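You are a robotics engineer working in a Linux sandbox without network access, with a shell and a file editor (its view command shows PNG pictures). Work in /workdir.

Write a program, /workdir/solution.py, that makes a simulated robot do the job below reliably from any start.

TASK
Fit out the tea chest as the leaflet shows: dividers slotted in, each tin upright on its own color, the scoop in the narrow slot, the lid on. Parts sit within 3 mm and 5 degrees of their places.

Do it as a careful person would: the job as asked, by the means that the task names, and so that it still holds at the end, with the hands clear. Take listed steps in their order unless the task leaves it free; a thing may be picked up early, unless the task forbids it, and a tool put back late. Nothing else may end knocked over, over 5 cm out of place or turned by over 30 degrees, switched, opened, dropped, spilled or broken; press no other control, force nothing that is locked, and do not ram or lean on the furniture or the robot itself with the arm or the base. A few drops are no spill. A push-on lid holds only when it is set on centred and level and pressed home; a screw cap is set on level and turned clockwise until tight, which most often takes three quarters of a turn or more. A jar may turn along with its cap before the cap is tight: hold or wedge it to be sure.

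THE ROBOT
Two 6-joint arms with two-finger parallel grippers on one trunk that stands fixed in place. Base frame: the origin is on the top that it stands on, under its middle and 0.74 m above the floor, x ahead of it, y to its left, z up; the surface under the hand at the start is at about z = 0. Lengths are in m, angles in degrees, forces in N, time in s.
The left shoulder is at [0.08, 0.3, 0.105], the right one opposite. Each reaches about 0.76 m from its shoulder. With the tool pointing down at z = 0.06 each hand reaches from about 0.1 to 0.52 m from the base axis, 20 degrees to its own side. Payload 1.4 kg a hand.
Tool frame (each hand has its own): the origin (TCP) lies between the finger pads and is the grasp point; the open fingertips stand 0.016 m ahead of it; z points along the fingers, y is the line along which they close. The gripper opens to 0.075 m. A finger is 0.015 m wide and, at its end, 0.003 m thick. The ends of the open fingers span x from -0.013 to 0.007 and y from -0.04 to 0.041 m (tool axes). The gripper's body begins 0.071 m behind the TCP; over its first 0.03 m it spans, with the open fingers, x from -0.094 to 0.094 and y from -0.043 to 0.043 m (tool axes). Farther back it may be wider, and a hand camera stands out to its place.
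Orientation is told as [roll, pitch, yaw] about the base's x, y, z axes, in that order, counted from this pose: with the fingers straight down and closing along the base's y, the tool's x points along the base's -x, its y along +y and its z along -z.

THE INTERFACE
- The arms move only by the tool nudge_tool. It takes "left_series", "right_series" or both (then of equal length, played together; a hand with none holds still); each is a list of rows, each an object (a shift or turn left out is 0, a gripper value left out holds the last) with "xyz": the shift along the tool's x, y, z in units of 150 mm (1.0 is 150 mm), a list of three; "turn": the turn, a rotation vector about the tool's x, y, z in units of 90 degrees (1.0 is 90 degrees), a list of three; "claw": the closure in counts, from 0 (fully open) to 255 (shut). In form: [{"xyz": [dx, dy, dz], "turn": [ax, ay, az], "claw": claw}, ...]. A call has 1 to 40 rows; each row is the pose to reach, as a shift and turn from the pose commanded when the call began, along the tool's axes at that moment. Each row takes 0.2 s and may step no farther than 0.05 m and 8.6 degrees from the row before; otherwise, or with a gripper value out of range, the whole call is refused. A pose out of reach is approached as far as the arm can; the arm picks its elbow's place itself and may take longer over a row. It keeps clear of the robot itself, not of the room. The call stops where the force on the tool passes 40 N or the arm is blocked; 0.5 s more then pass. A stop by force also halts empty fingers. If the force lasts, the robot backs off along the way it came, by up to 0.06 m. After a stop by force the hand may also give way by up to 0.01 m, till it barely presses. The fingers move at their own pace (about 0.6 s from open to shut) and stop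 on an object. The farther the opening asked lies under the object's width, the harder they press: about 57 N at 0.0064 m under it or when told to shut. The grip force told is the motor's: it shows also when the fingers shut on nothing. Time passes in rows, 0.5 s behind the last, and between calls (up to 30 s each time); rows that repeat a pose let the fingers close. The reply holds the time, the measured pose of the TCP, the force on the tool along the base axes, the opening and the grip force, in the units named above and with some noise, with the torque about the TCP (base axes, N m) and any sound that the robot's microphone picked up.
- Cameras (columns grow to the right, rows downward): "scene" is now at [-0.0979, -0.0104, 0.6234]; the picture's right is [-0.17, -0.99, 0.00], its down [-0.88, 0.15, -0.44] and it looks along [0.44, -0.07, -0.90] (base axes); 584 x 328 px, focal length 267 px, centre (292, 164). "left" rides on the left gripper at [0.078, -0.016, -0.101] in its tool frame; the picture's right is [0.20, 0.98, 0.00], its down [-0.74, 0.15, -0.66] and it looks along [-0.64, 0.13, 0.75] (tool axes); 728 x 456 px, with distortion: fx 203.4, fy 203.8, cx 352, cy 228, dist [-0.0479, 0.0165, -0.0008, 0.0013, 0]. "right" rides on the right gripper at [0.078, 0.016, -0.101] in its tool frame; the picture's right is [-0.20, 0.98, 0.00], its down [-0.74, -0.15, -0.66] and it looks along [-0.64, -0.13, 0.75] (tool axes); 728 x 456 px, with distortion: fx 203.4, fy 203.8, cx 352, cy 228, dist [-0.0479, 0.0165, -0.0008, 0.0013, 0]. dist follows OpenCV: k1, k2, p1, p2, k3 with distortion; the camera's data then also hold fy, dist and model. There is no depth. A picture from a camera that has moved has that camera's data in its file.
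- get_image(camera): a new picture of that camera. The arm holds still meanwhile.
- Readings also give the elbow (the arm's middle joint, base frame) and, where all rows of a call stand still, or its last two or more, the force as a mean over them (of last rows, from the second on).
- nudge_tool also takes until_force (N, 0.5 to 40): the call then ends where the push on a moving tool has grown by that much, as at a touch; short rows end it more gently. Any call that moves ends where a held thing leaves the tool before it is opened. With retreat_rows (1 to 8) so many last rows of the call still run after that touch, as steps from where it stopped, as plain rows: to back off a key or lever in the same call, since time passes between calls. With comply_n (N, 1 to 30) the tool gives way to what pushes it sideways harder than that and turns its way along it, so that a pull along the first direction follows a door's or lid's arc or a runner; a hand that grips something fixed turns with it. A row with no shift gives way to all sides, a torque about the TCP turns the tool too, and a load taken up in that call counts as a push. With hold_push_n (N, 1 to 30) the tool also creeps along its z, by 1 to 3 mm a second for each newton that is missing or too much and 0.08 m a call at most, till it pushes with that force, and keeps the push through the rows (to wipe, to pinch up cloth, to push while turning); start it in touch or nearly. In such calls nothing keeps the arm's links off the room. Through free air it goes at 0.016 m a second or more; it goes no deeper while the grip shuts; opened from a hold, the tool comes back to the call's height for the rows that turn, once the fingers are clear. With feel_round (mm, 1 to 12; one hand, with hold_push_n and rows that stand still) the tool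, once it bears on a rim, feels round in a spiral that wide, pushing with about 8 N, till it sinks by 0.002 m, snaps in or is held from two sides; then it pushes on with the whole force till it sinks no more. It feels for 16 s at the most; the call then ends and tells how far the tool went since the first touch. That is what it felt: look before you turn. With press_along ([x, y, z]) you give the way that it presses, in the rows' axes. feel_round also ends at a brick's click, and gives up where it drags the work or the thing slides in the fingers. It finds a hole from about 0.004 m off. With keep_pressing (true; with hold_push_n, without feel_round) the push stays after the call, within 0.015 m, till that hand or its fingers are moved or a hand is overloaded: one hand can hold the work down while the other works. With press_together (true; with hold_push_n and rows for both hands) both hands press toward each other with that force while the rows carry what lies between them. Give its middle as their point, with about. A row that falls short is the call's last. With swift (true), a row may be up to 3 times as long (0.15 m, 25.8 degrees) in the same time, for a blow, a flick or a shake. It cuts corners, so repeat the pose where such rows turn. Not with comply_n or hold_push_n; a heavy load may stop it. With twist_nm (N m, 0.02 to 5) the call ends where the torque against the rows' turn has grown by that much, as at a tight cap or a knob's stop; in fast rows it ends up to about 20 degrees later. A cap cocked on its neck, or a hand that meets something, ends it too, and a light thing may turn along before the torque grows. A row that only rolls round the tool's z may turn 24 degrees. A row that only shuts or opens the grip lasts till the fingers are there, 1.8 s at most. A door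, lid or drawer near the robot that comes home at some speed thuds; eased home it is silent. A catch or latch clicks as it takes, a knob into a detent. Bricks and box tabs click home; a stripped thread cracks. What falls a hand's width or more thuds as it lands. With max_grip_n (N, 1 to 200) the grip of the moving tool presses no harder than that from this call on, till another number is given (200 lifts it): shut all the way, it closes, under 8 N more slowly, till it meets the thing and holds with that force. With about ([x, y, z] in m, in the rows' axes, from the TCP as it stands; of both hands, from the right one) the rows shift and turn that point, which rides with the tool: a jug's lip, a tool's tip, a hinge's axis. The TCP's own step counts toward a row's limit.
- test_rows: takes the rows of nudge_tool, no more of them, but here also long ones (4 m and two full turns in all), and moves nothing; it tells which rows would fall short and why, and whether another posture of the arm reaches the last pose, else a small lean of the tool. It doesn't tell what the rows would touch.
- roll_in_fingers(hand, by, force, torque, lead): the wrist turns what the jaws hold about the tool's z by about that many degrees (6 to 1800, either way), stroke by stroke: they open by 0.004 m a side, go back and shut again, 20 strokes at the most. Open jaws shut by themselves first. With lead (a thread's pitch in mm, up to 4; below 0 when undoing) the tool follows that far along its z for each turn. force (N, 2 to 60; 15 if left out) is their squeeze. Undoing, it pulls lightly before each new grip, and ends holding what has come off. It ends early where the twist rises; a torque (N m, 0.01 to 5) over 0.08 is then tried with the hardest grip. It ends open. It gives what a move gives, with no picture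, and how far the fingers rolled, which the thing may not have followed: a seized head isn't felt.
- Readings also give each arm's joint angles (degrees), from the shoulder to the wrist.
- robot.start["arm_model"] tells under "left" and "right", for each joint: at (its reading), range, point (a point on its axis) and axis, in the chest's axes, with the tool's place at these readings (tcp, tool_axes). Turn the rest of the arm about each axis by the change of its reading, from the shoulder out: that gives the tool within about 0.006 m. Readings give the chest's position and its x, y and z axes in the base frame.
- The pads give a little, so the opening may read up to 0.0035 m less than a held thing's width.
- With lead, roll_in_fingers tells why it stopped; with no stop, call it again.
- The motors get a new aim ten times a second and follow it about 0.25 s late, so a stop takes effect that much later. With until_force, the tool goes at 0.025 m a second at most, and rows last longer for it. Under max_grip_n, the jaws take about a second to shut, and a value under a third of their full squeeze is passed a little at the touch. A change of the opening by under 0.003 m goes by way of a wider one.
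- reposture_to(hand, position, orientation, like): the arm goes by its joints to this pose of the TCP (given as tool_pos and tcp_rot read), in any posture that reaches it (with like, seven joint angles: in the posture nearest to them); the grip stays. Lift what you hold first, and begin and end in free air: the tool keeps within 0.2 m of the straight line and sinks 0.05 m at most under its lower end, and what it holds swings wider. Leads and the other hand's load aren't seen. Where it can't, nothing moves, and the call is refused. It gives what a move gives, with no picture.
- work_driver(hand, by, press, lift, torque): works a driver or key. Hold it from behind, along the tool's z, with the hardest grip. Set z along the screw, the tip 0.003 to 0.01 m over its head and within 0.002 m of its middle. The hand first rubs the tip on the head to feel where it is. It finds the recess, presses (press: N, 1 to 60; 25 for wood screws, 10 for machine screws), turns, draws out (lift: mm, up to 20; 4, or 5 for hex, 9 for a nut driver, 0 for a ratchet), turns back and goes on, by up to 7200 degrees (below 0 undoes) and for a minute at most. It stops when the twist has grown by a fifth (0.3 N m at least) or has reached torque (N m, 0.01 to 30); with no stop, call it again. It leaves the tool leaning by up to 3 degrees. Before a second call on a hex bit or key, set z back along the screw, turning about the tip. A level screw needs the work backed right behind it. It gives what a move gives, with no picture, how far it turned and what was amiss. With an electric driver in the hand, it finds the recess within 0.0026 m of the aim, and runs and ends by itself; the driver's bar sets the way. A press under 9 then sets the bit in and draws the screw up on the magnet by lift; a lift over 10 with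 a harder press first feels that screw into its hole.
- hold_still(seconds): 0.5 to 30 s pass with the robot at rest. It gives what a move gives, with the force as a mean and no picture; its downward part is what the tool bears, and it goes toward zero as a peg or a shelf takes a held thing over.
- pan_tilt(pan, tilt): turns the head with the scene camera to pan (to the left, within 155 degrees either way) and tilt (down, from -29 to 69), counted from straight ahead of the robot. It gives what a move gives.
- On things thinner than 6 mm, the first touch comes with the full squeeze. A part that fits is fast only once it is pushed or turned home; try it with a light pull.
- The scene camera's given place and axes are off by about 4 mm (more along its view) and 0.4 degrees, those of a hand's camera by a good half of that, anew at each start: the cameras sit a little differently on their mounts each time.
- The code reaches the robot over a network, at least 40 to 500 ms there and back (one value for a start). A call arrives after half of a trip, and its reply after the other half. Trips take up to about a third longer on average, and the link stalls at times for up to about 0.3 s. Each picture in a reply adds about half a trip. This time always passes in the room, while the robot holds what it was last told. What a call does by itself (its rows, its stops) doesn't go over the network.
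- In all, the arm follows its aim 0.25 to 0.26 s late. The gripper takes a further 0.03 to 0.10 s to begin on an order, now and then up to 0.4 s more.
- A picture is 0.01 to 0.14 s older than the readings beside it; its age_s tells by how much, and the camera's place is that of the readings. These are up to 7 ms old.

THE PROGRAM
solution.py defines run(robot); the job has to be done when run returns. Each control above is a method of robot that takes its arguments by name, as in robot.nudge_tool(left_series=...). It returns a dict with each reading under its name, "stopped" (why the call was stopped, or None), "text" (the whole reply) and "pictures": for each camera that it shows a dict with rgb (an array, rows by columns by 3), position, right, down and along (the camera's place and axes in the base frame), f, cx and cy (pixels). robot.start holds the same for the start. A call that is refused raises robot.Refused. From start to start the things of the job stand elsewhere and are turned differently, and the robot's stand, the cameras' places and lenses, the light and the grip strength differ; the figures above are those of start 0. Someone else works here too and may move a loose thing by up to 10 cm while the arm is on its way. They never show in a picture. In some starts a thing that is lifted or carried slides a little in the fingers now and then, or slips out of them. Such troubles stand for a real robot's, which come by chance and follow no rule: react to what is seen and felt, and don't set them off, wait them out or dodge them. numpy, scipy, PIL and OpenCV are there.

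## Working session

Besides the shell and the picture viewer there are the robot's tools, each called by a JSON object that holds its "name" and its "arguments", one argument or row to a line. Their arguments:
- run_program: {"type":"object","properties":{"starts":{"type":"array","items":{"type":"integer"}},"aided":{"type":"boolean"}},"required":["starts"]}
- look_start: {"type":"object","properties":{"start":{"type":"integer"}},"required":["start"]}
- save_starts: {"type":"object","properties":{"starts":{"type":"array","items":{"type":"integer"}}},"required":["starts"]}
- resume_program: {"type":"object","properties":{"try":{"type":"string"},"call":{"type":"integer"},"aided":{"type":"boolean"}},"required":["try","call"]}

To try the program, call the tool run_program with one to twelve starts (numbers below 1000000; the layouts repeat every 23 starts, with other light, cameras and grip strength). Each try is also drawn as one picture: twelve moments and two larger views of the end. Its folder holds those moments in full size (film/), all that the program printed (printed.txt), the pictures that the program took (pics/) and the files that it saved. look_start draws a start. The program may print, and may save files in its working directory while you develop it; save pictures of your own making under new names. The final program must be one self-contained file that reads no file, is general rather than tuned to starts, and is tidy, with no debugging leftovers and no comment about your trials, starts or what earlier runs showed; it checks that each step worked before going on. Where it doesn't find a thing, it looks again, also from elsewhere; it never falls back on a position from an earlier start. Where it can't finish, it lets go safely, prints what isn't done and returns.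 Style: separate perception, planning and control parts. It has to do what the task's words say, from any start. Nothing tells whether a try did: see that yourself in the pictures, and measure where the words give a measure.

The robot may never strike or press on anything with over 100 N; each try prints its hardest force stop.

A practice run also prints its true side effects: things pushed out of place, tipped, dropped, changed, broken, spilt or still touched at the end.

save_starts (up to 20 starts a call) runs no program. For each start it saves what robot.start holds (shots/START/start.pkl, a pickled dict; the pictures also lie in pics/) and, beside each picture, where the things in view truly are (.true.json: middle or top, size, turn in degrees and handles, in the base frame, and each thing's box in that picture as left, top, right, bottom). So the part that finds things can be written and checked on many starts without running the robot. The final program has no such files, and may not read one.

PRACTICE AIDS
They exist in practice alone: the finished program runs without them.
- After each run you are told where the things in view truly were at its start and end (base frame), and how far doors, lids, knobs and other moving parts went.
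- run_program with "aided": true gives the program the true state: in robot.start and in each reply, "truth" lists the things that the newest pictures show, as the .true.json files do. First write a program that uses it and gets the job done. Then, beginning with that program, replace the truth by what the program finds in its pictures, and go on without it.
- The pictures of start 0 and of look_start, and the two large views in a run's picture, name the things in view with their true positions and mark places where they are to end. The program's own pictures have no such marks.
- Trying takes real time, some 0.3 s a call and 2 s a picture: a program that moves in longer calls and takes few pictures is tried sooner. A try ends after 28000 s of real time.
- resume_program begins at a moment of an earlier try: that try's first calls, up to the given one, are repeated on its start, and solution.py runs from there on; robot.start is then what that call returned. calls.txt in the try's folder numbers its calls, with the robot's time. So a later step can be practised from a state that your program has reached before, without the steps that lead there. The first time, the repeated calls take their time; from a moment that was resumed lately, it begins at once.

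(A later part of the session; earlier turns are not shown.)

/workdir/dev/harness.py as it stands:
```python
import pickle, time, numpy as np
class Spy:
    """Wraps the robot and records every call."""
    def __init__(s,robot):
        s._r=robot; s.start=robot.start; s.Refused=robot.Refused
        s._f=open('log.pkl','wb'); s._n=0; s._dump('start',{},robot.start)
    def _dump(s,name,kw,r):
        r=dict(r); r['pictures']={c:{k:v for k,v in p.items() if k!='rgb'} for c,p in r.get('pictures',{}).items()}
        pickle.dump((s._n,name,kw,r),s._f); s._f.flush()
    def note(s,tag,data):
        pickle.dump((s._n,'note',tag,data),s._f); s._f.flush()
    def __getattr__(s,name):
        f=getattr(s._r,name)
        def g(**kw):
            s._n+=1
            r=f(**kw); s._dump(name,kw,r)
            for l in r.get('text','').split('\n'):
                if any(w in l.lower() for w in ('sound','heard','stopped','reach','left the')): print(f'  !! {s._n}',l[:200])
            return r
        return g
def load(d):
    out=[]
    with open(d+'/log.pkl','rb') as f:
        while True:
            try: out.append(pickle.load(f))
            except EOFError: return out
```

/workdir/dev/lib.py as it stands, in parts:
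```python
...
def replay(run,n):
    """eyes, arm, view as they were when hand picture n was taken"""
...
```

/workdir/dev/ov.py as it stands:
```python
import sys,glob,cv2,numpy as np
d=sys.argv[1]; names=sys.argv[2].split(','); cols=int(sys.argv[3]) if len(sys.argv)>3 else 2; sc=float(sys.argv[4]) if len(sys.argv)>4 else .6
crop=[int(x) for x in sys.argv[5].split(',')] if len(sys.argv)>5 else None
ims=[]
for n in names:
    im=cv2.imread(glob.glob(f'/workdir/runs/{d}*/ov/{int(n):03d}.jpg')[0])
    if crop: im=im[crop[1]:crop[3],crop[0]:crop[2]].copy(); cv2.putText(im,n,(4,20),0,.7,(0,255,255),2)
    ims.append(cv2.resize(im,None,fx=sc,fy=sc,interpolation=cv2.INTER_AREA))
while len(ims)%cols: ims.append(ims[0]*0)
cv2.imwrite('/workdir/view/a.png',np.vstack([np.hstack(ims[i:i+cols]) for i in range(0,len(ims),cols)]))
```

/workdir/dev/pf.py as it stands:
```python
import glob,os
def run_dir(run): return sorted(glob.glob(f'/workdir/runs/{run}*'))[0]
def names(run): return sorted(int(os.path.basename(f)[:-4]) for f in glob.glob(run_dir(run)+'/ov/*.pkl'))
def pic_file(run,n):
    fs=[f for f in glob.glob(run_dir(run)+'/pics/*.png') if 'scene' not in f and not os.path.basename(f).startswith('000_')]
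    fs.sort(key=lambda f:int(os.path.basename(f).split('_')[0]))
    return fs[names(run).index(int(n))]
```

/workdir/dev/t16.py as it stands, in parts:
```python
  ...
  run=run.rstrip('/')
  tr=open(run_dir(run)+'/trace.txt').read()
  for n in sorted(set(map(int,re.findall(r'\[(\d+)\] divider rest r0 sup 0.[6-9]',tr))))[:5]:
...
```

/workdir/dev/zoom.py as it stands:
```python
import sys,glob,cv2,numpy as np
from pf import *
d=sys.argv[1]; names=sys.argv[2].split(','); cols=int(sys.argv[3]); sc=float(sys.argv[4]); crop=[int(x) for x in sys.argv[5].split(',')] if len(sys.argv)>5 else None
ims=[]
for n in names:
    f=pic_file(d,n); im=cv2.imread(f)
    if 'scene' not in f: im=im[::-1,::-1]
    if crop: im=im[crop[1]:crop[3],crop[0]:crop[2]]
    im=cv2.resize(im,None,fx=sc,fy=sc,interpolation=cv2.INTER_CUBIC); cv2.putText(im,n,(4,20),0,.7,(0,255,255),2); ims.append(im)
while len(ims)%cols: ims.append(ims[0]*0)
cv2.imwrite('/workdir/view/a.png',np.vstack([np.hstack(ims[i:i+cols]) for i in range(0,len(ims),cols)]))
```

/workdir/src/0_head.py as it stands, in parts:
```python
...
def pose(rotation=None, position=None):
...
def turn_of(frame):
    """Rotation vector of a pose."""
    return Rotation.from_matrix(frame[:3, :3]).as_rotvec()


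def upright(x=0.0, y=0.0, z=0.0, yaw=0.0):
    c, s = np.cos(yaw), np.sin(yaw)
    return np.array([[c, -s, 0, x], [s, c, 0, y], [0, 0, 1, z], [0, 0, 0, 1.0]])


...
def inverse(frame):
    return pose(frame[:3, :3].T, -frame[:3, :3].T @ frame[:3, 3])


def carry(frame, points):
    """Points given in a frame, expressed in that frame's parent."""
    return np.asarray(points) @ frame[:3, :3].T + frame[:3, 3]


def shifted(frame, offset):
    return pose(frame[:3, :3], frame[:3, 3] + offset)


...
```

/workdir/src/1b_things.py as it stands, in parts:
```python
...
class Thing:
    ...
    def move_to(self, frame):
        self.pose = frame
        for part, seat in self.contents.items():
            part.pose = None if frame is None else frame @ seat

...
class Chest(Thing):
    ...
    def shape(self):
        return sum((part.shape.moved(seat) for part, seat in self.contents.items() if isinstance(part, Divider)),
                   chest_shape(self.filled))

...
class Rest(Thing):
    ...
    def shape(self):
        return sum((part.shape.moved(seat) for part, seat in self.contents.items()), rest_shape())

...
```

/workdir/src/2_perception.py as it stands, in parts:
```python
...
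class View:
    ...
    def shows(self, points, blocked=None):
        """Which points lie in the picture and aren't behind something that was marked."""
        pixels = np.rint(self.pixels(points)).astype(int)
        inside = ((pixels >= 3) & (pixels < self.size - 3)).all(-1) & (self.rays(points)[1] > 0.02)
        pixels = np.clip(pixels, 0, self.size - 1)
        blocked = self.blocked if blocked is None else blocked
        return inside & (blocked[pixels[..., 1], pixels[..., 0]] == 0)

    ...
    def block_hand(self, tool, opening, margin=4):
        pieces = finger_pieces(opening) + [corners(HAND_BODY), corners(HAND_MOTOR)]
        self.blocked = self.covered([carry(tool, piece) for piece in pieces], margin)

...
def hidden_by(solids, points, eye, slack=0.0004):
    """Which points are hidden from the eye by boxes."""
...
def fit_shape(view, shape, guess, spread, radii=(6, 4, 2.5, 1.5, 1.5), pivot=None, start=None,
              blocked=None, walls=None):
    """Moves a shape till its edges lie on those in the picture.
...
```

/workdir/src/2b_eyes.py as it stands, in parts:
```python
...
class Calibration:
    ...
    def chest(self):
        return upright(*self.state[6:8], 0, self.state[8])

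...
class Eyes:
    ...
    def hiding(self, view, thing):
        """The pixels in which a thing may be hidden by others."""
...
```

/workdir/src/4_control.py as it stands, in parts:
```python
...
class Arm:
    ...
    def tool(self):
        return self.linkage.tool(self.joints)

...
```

View /workdir/view/a.png

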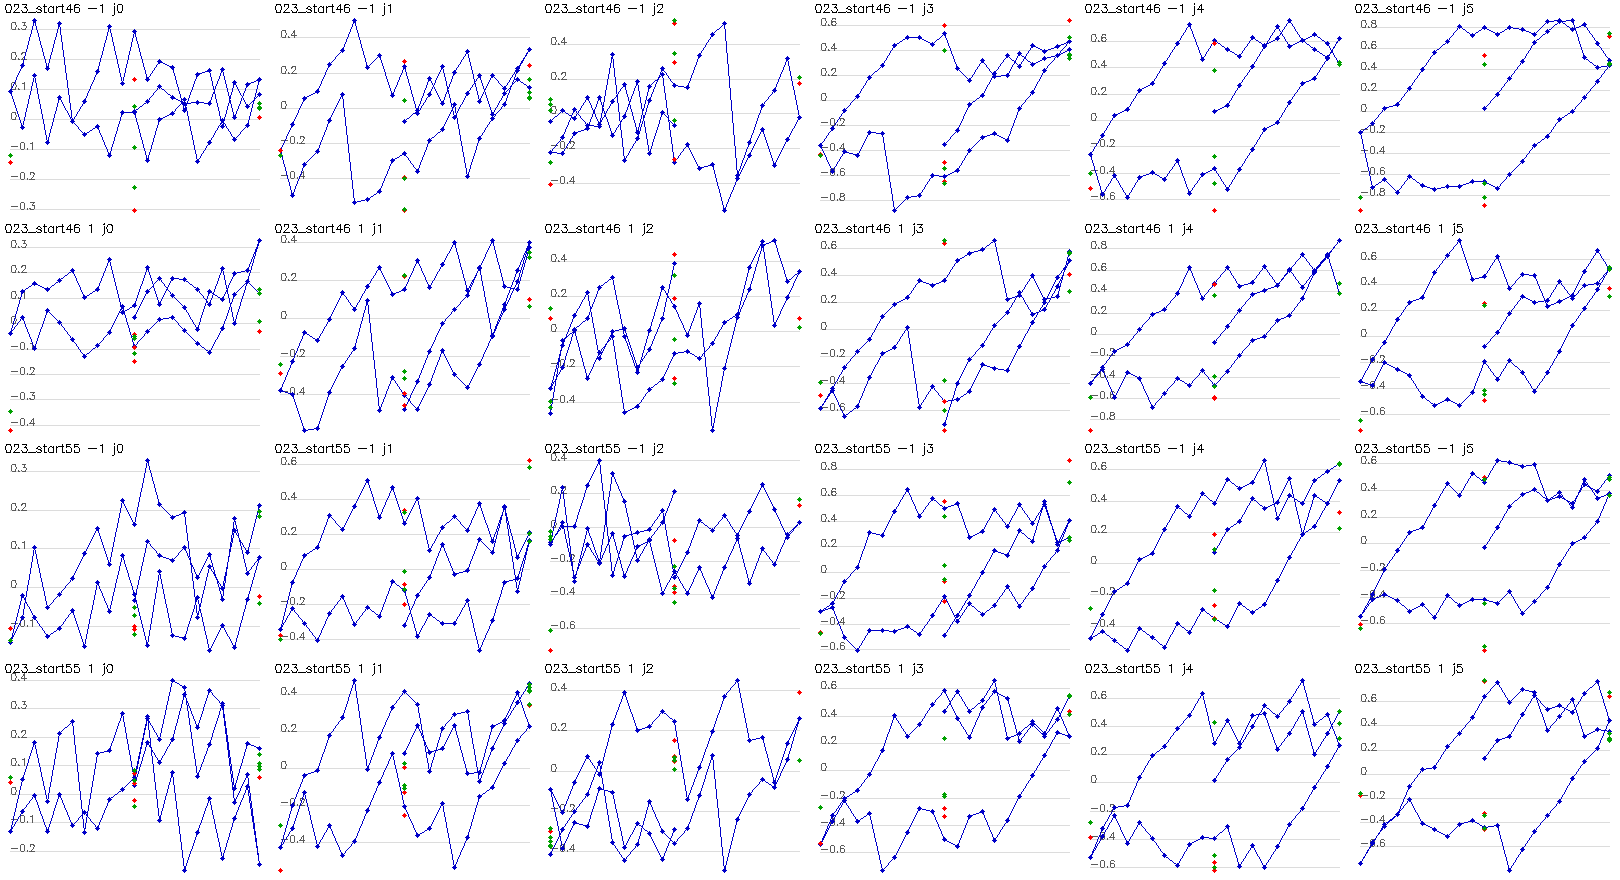

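```bash
cd /workdir; cat > dev/t18.py <<'EOF'
from lib import *
import re
run=sys.argv[1]; lo,hi=int(sys.argv[2]),int(sys.argv[3]); ref=None
tr=open(run_dir(run)+'/trace.txt').read()
for n in names(run):
    if not lo<=n<=hi or not re.findall(r'\[%03d\] held'%n,tr): continue
    eyes,arm,v=replay(run,n); w=eyes.workplace; part,chest=arm.part,w.chest
    if ref is None or ref[0]!=part.name: ref=(part.name,arm.held)
    before,walls=arm.tool@ref[1],(chest.pose,chest.shape.solids); pad=arm.tool@pose(position=[-.001,0,.008])
    f0=fit_shape(v,part.shape,before,0.01*part.give,(1.5,),arm.tool,walls=walls)
    out=f'{n} {part.name[:6]} {f0.support:.2f}'
    for give in ([.0003,.00005,.0003,.05*DEG,5*DEG,.05*DEG],part.give):
        f=max((fit_shape(v,part.shape,before,give,(4,2.5,1.5,1.5),pad,np.array([0,0,0,0,p*DEG,0]),walls=walls) for p in (0,-3,3,6,-6)),key=merit)
        d=inverse(pad)@f.pose@inverse(before)@pad
        out+=f' | {f.support:.2f} {(d[:3,3]*1000).round(1)} {np.degrees(turn_of(d))[1]:.1f}'
    print(out)
EOF
python dev/t18.py 021_start59 40 100; python dev/t18.py 021_start46 10 60;  python dev/t18.py 022_start55 10 75
```

```text
46 long d 0.62 | 0.76 [0.3 0.  0.1] 0.0 | 0.74 [0.4 0.  1.1] 1.1
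48 long d 0.67 | 0.78 [ 0.6  0.  -0. ] 0.4 | 0.75 [0.7 0.  0.2] 0.7
50 long d 0.67 | 0.65 [-0.1  0.   0. ] 0.6 | 0.76 [ 0.2 -0.   2. ] 1.8
52 long d 0.60 | 0.71 [0.4 0.  0.1] 0.3 | 0.77 [ 0.9  0.  -0.2] 0.5
54 long d 0.66 | 0.69 [-0.1  0.   0. ] 0.5 | 0.80 [ 0.1 -0.   1.8] 1.5
68 first  0.96 | 0.96 [ 0.1  0.  -0.2] -0.0 | 0.96 [ 0.   0.  -0.7] -0.5
70 first  0.93 | 0.93 [ 0.   0.1 -0.2] -0.0 | 0.93 [-0.   0.1 -0.5] -0.4
72 first  0.93 | 0.92 [ 0.   0.  -0.1] -0.0 | 0.92 [-0.   0.1 -0.5] -0.4
74 first  0.93 | 0.93 [ 0.   0.  -0.2] -0.1 | 0.92 [-0.   0.  -0.6] -0.6
76 first  0.92 | 0.94 [-0.1  0.  -0.1] -0.1 | 0.94 [-0.1  0.  -0.3] -0.4
90 second 0.94 | 0.94 [ 0.   0.  -0.2] 0.2 | 0.94 [ 0.   0.  -0.6] -0.3
92 second 0.89 | 0.89 [ 0.1  0.  -0.2] 0.2 | 0.89 [ 0.1  0.  -0.7] -0.3
94 second 0.90 | 0.90 [ 0.1  0.  -0.2] 0.1 | 0.90 [ 0.1  0.  -0.7] -0.4
96 second 0.30 | 0.91 [ 0.3  0.  -0.4] 3.4 | 0.91 [ 0.3  0.  -1.1] 2.7
98 second 0.30 | 0.92 [ 0.3  0.  -0.4] 3.4 | 0.92 [ 0.3  0.  -1.1] 2.7
100 second 0.32 | 0.92 [ 0.3  0.  -0.4] 3.3 | 0.92 [ 0.3  0.  -1.3] 2.4
25 long d 0.72 | 0.71 [-0.   0.  -0.1] -0.3 | 0.78 [ 0.1 -0.   0.8] -0.1
27 long d 0.79 | 0.79 [-0.   0.  -0.1] -0.3 | 0.79 [-0.1  0.  -0.2] -0.5
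29 long d 0.79 | 0.77 [-0.   0.  -0.1] -0.3 | 0.84 [ 0.1 -0.   0.9] -0.0
31 long d 0.73 | 0.91 [ 0.2  0.  -0. ] -0.5 | 0.80 [ 0.3 -0.   0.5] -0.1
33 long d 0.77 | 0.86 [ 0.1 -0.   0. ] 0.7 | 0.80 [ 0.2 -0.   0.4] 1.0
35 long d 0.10 | 0.77 [ 0.6 -0.  -0.3] 7.3 | 0.81 [ 0.5  0.  -1.2] 7.0
37 long d 0.11 | 0.73 [ 0.6 -0.  -0.3] 7.2 | 0.86 [ 0.9 -0.   0.4] 7.8
21 long d 0.72 | 0.83 [ 0.6  0.  -0.6] 0.2 | 0.90 [ 0.7 -0.  -1.2] 0.0
23 long d 0.78 | 0.85 [ 0.6  0.  -0.5] 0.3 | 0.92 [ 0.7 -0.  -1.3] 0.1
25 long d 0.71 | 0.77 [ 0.7  0.  -0.4] 0.3 | 0.89 [ 0.6 -0.  -1.6] -0.2
27 long d 0.73 | 0.82 [ 0.7  0.  -0.4] 0.3 | 0.91 [ 0.6 -0.  -1.6] -0.2
28 long d 0.72 | 0.89 [ 0.7  0.  -0.4] 0.3 | 0.91 [ 0.6 -0.  -1.5] -0.1
30 long d 0.55 | 0.83 [ 0.7  0.  -0.5] 0.7 | 0.88 [ 0.8 -0.  -1.2] 0.5
32 long d 0.60 | 0.84 [ 0.5  0.  -0.5] 0.4 | 0.86 [ 0.6 -0.  -1.4] 0.1
34 long d 0.59 | 0.81 [ 0.5  0.  -0.5] 0.4 | 0.87 [ 0.5 -0.  -1.5] -0.1
36 long d 0.29 | 0.75 [ 0.2  0.  -0.3] 3.4 | 0.82 [ 1.3  0.  -1.5] 2.9
38 long d 0.11 | 0.76 [ 0.2  0.  -0.3] 7.3 | 0.81 [ 2.2 -0.  -2.6] 6.3
40 long d 0.11 | 0.74 [ 0.1  0.  -0.2] 7.4 | 0.81 [ 2.3 -0.  -2.4] 6.5
42 long d 0.10 | 0.73 [ 0.2  0.  -0.3] 7.3 | 0.78 [ 2.3 -0.  -2.6] 6.4
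44 long d 0.09 | 0.74 [ 0.1  0.  -0.3] 7.3 | 0.79 [ 1.1 -0.  -2.1] 6.4
45 long d 0.10 | 0.73 [ 0.1  0.  -0.3] 7.3 | 0.80 [ 1.1 -0.  -2.2] 6.4
47 long d 0.12 | 0.75 [-0.   0.  -0.2] 6.1 | 0.81 [ 0.9 -0.  -2.1] 5.0
49 long d 0.12 | 0.72 [ 0.   0.  -0.2] 6.2 | 0.82 [ 2.1 -0.  -2.4] 5.2
51 long d 0.11 | 0.75 [ 0.1  0.  -0.3] 6.3 | 0.83 [ 1.1 -0.  -2.1] 5.5
53 long d 0.12 | 0.78 [ 0.2  0.  -0.3] 6.5 | 0.83 [ 2.4 -0.  -2.5] 5.6
55 long d 0.14 | 0.71 [-0.1  0.  -0.1] 4.1 | 0.80 [ 1.9 -0.  -2.2] 2.9
57 long d 0.15 | 0.81 [ 0.7  0.  -0.7] 3.5 | 0.82 [ 2.  -0.  -2.3] 3.0
59 long d 0.14 | 0.78 [-0.   0.  -0.1] 4.2 | 0.80 [ 0.8 -0.  -1.9] 3.1
61 long d 0.14 | 0.76 [ 0.3  0.  -0.2] 4.1 | 0.82 [ 0.9 -0.  -1.9] 3.2
62 long d 0.14 | 0.74 [ 0.   0.  -0.1] 4.3 | 0.82 [ 2.1 -0.  -2.3] 3.2
64 long d 0.14 | 0.76 [ 0.   0.  -0.2] 4.2 | 0.82 [ 0.9 -0.  -1.9] 3.2
66 long d 0.15 | 0.76 [-0.   0.  -0.2] 4.1 | 0.84 [ 0.9 -0.  -1.9] 3.1
68 long d 0.15 | 0.76 [ 0.4  0.  -0.3] 3.8 | 0.85 [ 2.1 -0.  -2.2] 3.1
70 long d 0.16 | 0.74 [ 0.   0.  -0.2] 4.1 | 0.82 [ 2.1 -0.  -2.2] 3.2
71 long d 0.15 | 0.75 [ 0.   0.  -0.2] 4.1 | 0.81 [ 0.9 -0.  -1.9] 3.1
73 long d 0.16 | 0.77 [ 0.2  0.  -0.2] 3.6 | 0.87 [ 1.9 -0.  -2.2] 2.7
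75 long d 0.17 | 0.78 [ 0.3  0.  -0.2] 3.7 | 0.85 [ 0.8 -0.  -1.9] 2.8
```

```bash
cd /workdir; sed -n '/== long/,$p' runs/021_start46/trace.txt | cut -c1-130 | sed -n 8,32p; python dev/zoom.py 021_start46 31,33,35 3 3 280,230,460,456
```

```text
    [022] divider rest r0 sup 0.74 n 374 d [ 0.6 -0.4  0.1] [ 0.1  0.1 -0.2]
    [022] long divider within sup 0.77 n 86 [-0.04 -0.08  0.02] [ 0.1  0.  -0.2]
  width 0.0041 held vs plan [-0.6 -0.2 -0.1] [-0.2  0.   0.1] [-43.  -4. 127.  57.  -0.  44.]
  plan long divider -1  0.06
  seat [ 49.  -6. 129.  57.   0. -43.]
    [025] held same 0.72 / 0.78 n 88 tries 2 d [ 0.1 -0.   0.8] [ 0. -0. -0.]
    [025] chest r0 sup 0.28 n 401 d [-1.9 -2.7 -4.7] [ 0.6  2.1 -1.3]
    [025] chest r0.04 sup 0.86 n 894 d [-7.  -2.9 -2. ] [ 1.  -0.8 -1.7]
    [027] held same 0.79 / 0.79 n 88 tries 2 d [ 0.   0.  -0.2] [ 0.  -0.5  0. ]
    [027] chest r0 sup 0.89 n 879 d [ 0.1  0.6 -0.4] [ 0.5 -0.2  0. ]
    [029] held same 0.77 / 0.84 n 91 tries 2 d [ 0.1 -0.   0.9] [ 0. -0. -0.]
    [029] chest r0 sup 0.90 n 857 d [ 0.2  0.3 -0.3] [ 0.2 -0.1  0. ]
   line [-1.13  0.91 -0.84] [ 0.24  0.27 -0.05]
    [031] held same 0.78 / 0.80 n 89 tries 2 d [ 0.3 -0.   0.5] [ 0.  -0.1  0. ]
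    [031] chest r0 sup 0.92 n 871 d [ 0.1 -0.1 -0.2] [ 0.1 -0.1 -0. ]
   line [-0.53  0.67 -0.08] [ 0.18 -0.24  0.01]
    [033] held same 0.82 / 0.80 n 88 tries 2 d [ 0.  -0.   0.4] [0. 1. 0.]
    [033] chest r0 sup 0.92 n 849 d [-0.7 -0.  -0.4] [ 0.3 -0.1 -0.2]
   sink 32 [-0.28  0.26  2.4 ] [-0.51  0.35 -0.14]
  !! 34 stopped in row 9 (right hand): the force on the tool changed by as much as was asked; the commanded pose now lies on the r
   touch: stopped in row 9 (right hand): the force on the tool changed by as much as was asked; the commanded pose now lies on the
    [035] held SLID 0.10 / 0.82 n 87 tries 13 d [-0.4  0.  -1.2] [ 0.  7. -0.]
    [035] chest r0 sup 0.92 n 802 d [-0.6 -0.1 -0.2] [ 0.2  0.  -0.1]
   sink 4 [-1.89  0.09 16.13] [-0.71  6.46 -0.33]
    [037] held same 0.81 / 0.83 n 89 tries 2 d [ 0.2 -0.   1.6] [0.  0.9 0. ]
```

View /workdir/view/a.png

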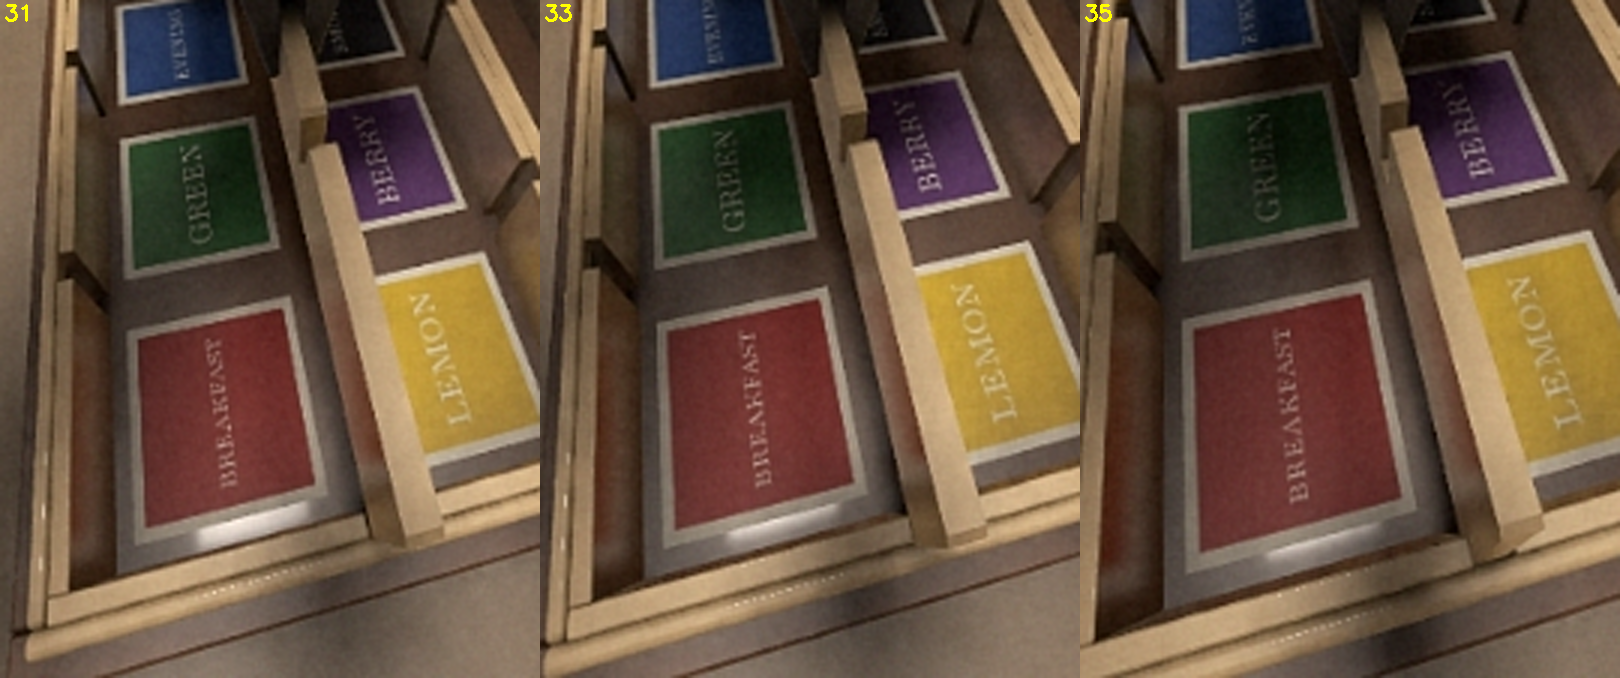

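```bash
cd /workdir; cat > dev/t19.py <<'EOF'
from lib import *
eyes,arm,v=replay('021_start59',46); w=eyes.workplace; chest=w.chest
for t in (w.rest,w.lid,w.scoop,*w.tins,*w.dividers): t.pose=None
w.leaflets=[]; w.rest.contents={}
for d in w.dividers: chest.contents[d]=d.seat
chest.move_to(upright(.3,0))
for tin in w.tins:
    print(tin.name)
    for gi in (0,2,4,6,7,8,9):
        row=[]
        for yaw in range(0,360,45):
            tin.pose=chest.pose@shifted(tin.seat,0.044*Z)@upright(yaw=yaw*DEG); tool=tin.pose@tin.grips[gi]; arm.part=tin
            v.pose=tool@eyes.mounts[arm.side]; v.blocked*=0; v.block_hand(tool,.045); b=eyes.hiding(v,chest); sh=chest.shape
            e=sh.edges[~hidden_by(sh.solids,sh.edges[:,:3],carry(inverse(chest.pose),v.pose[:3,3]))]
            row.append(v.shows(carry(chest.pose,e[:,:3]),b).sum())
        print('  tilt',-12+6*gi,np.array(row))
    arm.part=None; chest.contents[tin]=tin.seat; chest.move_to(chest.pose)
EOF
python dev/t19.py
```

```text
blue tin
  tilt -12 [ 791  547  733 1126 1188 1241 1294 1132]
  tilt 0 [ 757  694  727 1169 1077 1099 1210 1141]
  tilt 12 [ 776  628  778 1103  970  909 1072 1076]
  tilt 24 [ 731  607  805 1069  766  746  885 1017]
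  tilt 30 [ 706  634  804 1033  722  648  819  964]
  tilt 36 [704 657 822 941 690 602 775 934]
  tilt 42 [703 673 836 908 658 555 732 881]
green tin
  tilt -12 [1024  804  589  861  947 1226 1170 1146]
  tilt 0 [ 888  768  581  923  931 1183 1105 1099]
  tilt 12 [ 793  688  646  840  969 1054 1022  928]
  tilt 24 [680 633 662 793 881 955 872 803]
  tilt 30 [609 644 627 783 833 873 788 742]
  tilt 36 [573 608 640 743 809 798 753 695]
  tilt 42 [531 583 631 744 795 758 711 643]
red tin
  tilt -12 [ 959  909  642  478  496  927  994 1010]
  tilt 0 [ 892  861  614  589  492 1034  907  879]
  tilt 12 [702 790 584 519 519 971 858 682]
  tilt 24 [511 675 518 485 586 900 740 556]
  tilt 30 [457 599 496 483 618 874 696 481]
  tilt 36 [411 535 485 481 653 822 659 447]
  tilt 42 [372 481 459 488 686 780 625 423]
black tin
  tilt -12 [546 491 786 962 858 876 800 504]
  tilt 0 [455 624 694 867 791 781 733 594]
  tilt 12 [423 531 649 713 628 668 698 677]
  tilt 24 [403 457 540 605 489 560 593 683]
  tilt 30 [417 447 451 533 463 507 560 666]
  tilt 36 [430 439 397 472 415 488 543 653]
  tilt 42 [447 457 349 411 405 470 531 624]
purple tin
  tilt -12 [584 686 730 841 723 736 607 536]
  tilt 0 [482 677 637 756 674 673 599 556]
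  tilt 12 [409 494 553 595 624 598 606 504]
  tilt 24 [331 389 452 492 541 565 529 464]
  tilt 30 [282 353 360 453 515 550 482 452]
  tilt 36 [257 320 304 411 454 532 476 451]
  tilt 42 [232 299 245 373 451 513 471 445]
yellow tin
  tilt -12 [556 681 671 557 360 433 396 464]
  tilt 0 [537 606 505 534 370 484 383 456]
  tilt 12 [461 440 381 433 395 474 428 420]
  tilt 24 [311 320 278 377 397 471 401 359]
  tilt 30 [244 271 243 388 410 463 386 324]
  tilt 36 [198 238 202 388 380 463 366 321]
  tilt 42 [172 211 155 390 397 461 359 317]
```

```bash
cd /workdir; sed -n '/== black/,$p' runs/021_start55/trace.txt | cut -c1-130 | sed -n 1,48p
```

```text
== black tin
  plan black tin 1  7.11
  path merit -0.0105 0.16 30
    [416] black tin r0 sup 0.04 n 5 d [ 0.3 -1.8 -0.3] [-1.  -1.5  0.1]
    [416] black tin r0.04 sup 0.78 n 97 d [19.8  0.4  3.2] [ 0.6 -0.5 -0.4]
    [418] black tin r0 sup 0.79 n 97 d [-0.3  1.1  1.9] [ 0.8 -0.5 -0.4]
    [421] black tin r0 sup 0.78 n 64 d [0.3 0.6 0.5] [ 0.4 -0.6  0.2]
  width 0.0455 held vs plan [-0.9  0.2 -2. ] [-0.6  0.4  0.1] [27. 51. 57. 28. 20. 20.]
  plan black tin 1  4.03
  seat [ -5.  -6. 130.  40.  47.  69.]
    [425] held same 0.70 / 0.68 n 57 tries 2 d [-0.1 -0.   0.2] [ 0.   0.1 -0. ]
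    [425] chest r0 sup 0.63 n 300 d [ 0.3  0.7 -0.9] [ 0.3  0.2 -0.1]
    [427] held same 0.67 / 0.67 n 56 tries 2 d [-0.1 -0.   0.2] [ 0.   0.1 -0. ]
    [427] chest r0 sup 0.61 n 218 d [ 0.3  0.2 -0.3] [ 0.1 -0.   0.1]
    [429] held same 0.51 / 0.57 n 49 tries 13 d [-4.4 -0.   6.6] [ 0.  -1.9 -0. ]
    [429] chest r0 sup 0.66 n 186 d [0.2 0.8 0.1] [-0.1 -0.2  0.1]
   line [-0.1  -0.92 -0.83] [0.29 0.38 0.03]
    [431] held SLID 0.36 / 0.53 n 46 tries 13 d [-4.6  0.   6.9] [-0.  -1.9  0. ]
    [431] chest r0 sup 0.66 n 162 d [-0.1 -0.9  0. ] [-0.   0.  -0.1]
   sink 32 [ 2.95 -9.16 -0.77] [-1.75 -0.66  0.19]
    [433] held same 0.52 / 0.62 n 30 tries 13 d [ 4.7 -0.  -5.5] [-0.  -0.3  0. ]
    [433] chest r0 sup 0.52 n 85 d [-0.2  0.7 -0.2] [0.1 0.1 0.1]
    [433] chest r0.04 sup 0.52 n 85 d [-0.2  0.7 -0.2] [0.1 0.1 0.1]
    [433] chest r0.13 sup 0.52 n 85 d [-0.2  0.7 -0.2] [0.1 0.1 0.1]
   sink 4 [ 1.63 -5.98  4.  ] [-1.68 -0.6  -0.37]
    [435] held same 0.60 / 0.67 n 56 tries 13 d [ 4.4 -0.  -6.5] [ 0.   1.7 -0. ]
    [435] chest r0 sup 0.63 n 227 d [ 0.6 -0.3  0. ] [ 0.  -0.  -0.2]
    [437] held same 0.59 / 0.59 n 52 tries 13 d [-0.1  0.   0.2] [-0. -0.  0.]
    [437] chest r0 sup 0.67 n 207 d [-0.3 -0.1  0.3] [-0.  -0.   0.1]
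   line [ 0.11 -0.72 -0.64] [-0.17  0.14  0.05]
    [439] held same 0.43 / 0.51 n 44 tries 13 d [ 2.4  0.  -4.3] [-0.   5.8 -0. ]
    [439] chest r0 sup 0.64 n 177 d [-1.4 -0.4 -0.7] [ 0.1  0.1 -0.4]
   sink 32 [ 0.76 -2.81  4.49] [-1.13 -0.44  0.06]
    [441] held SLID 0.36 / 0.71 n 60 tries 13 d [ 2.7 -0.  -4.6] [ 0.   5.7 -0. ]
    [441] chest r0 sup 0.65 n 209 d [1.  0.1 0.3] [-0.  -0.1  0.1]
    [443] held same 0.63 / 0.63 n 52 tries 2 d [-0.3 -0.   0.3] [ 0.   0.2 -0. ]
    [443] chest r0 sup 0.63 n 144 d [0.4 0.8 0.1] [-0.  -0.1  0.2]
   line [ 0.56  0.01 -0.25] [ 0.37  0.   -0.33]
    [445] held same 0.48 / 0.53 n 40 tries 13 d [ 0.8 -0.  -1.2] [ 0.   0.3 -0. ]
    [445] chest r0 sup 0.61 n 123 d [ 0.  -0.2  0.4] [0.  0.  0.1]
   sink 32 [ 0.61  0.36 -0.18] [ 0.02 -0.1  -0.2 ]
    [447] held same 0.47 / 0.53 n 24 tries 13 d [-0.2 -0.   0. ] [-0.   0.3  0. ]
    [447] chest r0 sup 0.50 n 75 d [-0.4 -0.6  0.2] [-0.4 -0.2  0.2]
    [447] chest r0.04 sup 0.52 n 79 d [-0.4 -0.6  0.2] [-0.4 -0.2  0.2]
    [447] chest r0.13 sup 0.49 n 77 d [ -43.2 -100.9    3.3] [ 4.6  2.6 80.2]
   sink 4 [1.62 0.25 0.04] [ 0.42 -0.24 -0.43]
    [449] held same 0.38 / 0.43 n 20 tries 13 d [ 0.6  0.  -0.9] [-0.   0.1  0. ]
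    [449] chest r0 sup 0.47 n 71 d [0.1 0.4 0.4] [-0.2 -0.1 -0.3]
```

```bash
cd /workdir; python dev/ov.py 021_start55 421,427,431,447 2 .58
```

```text
(no output)
```

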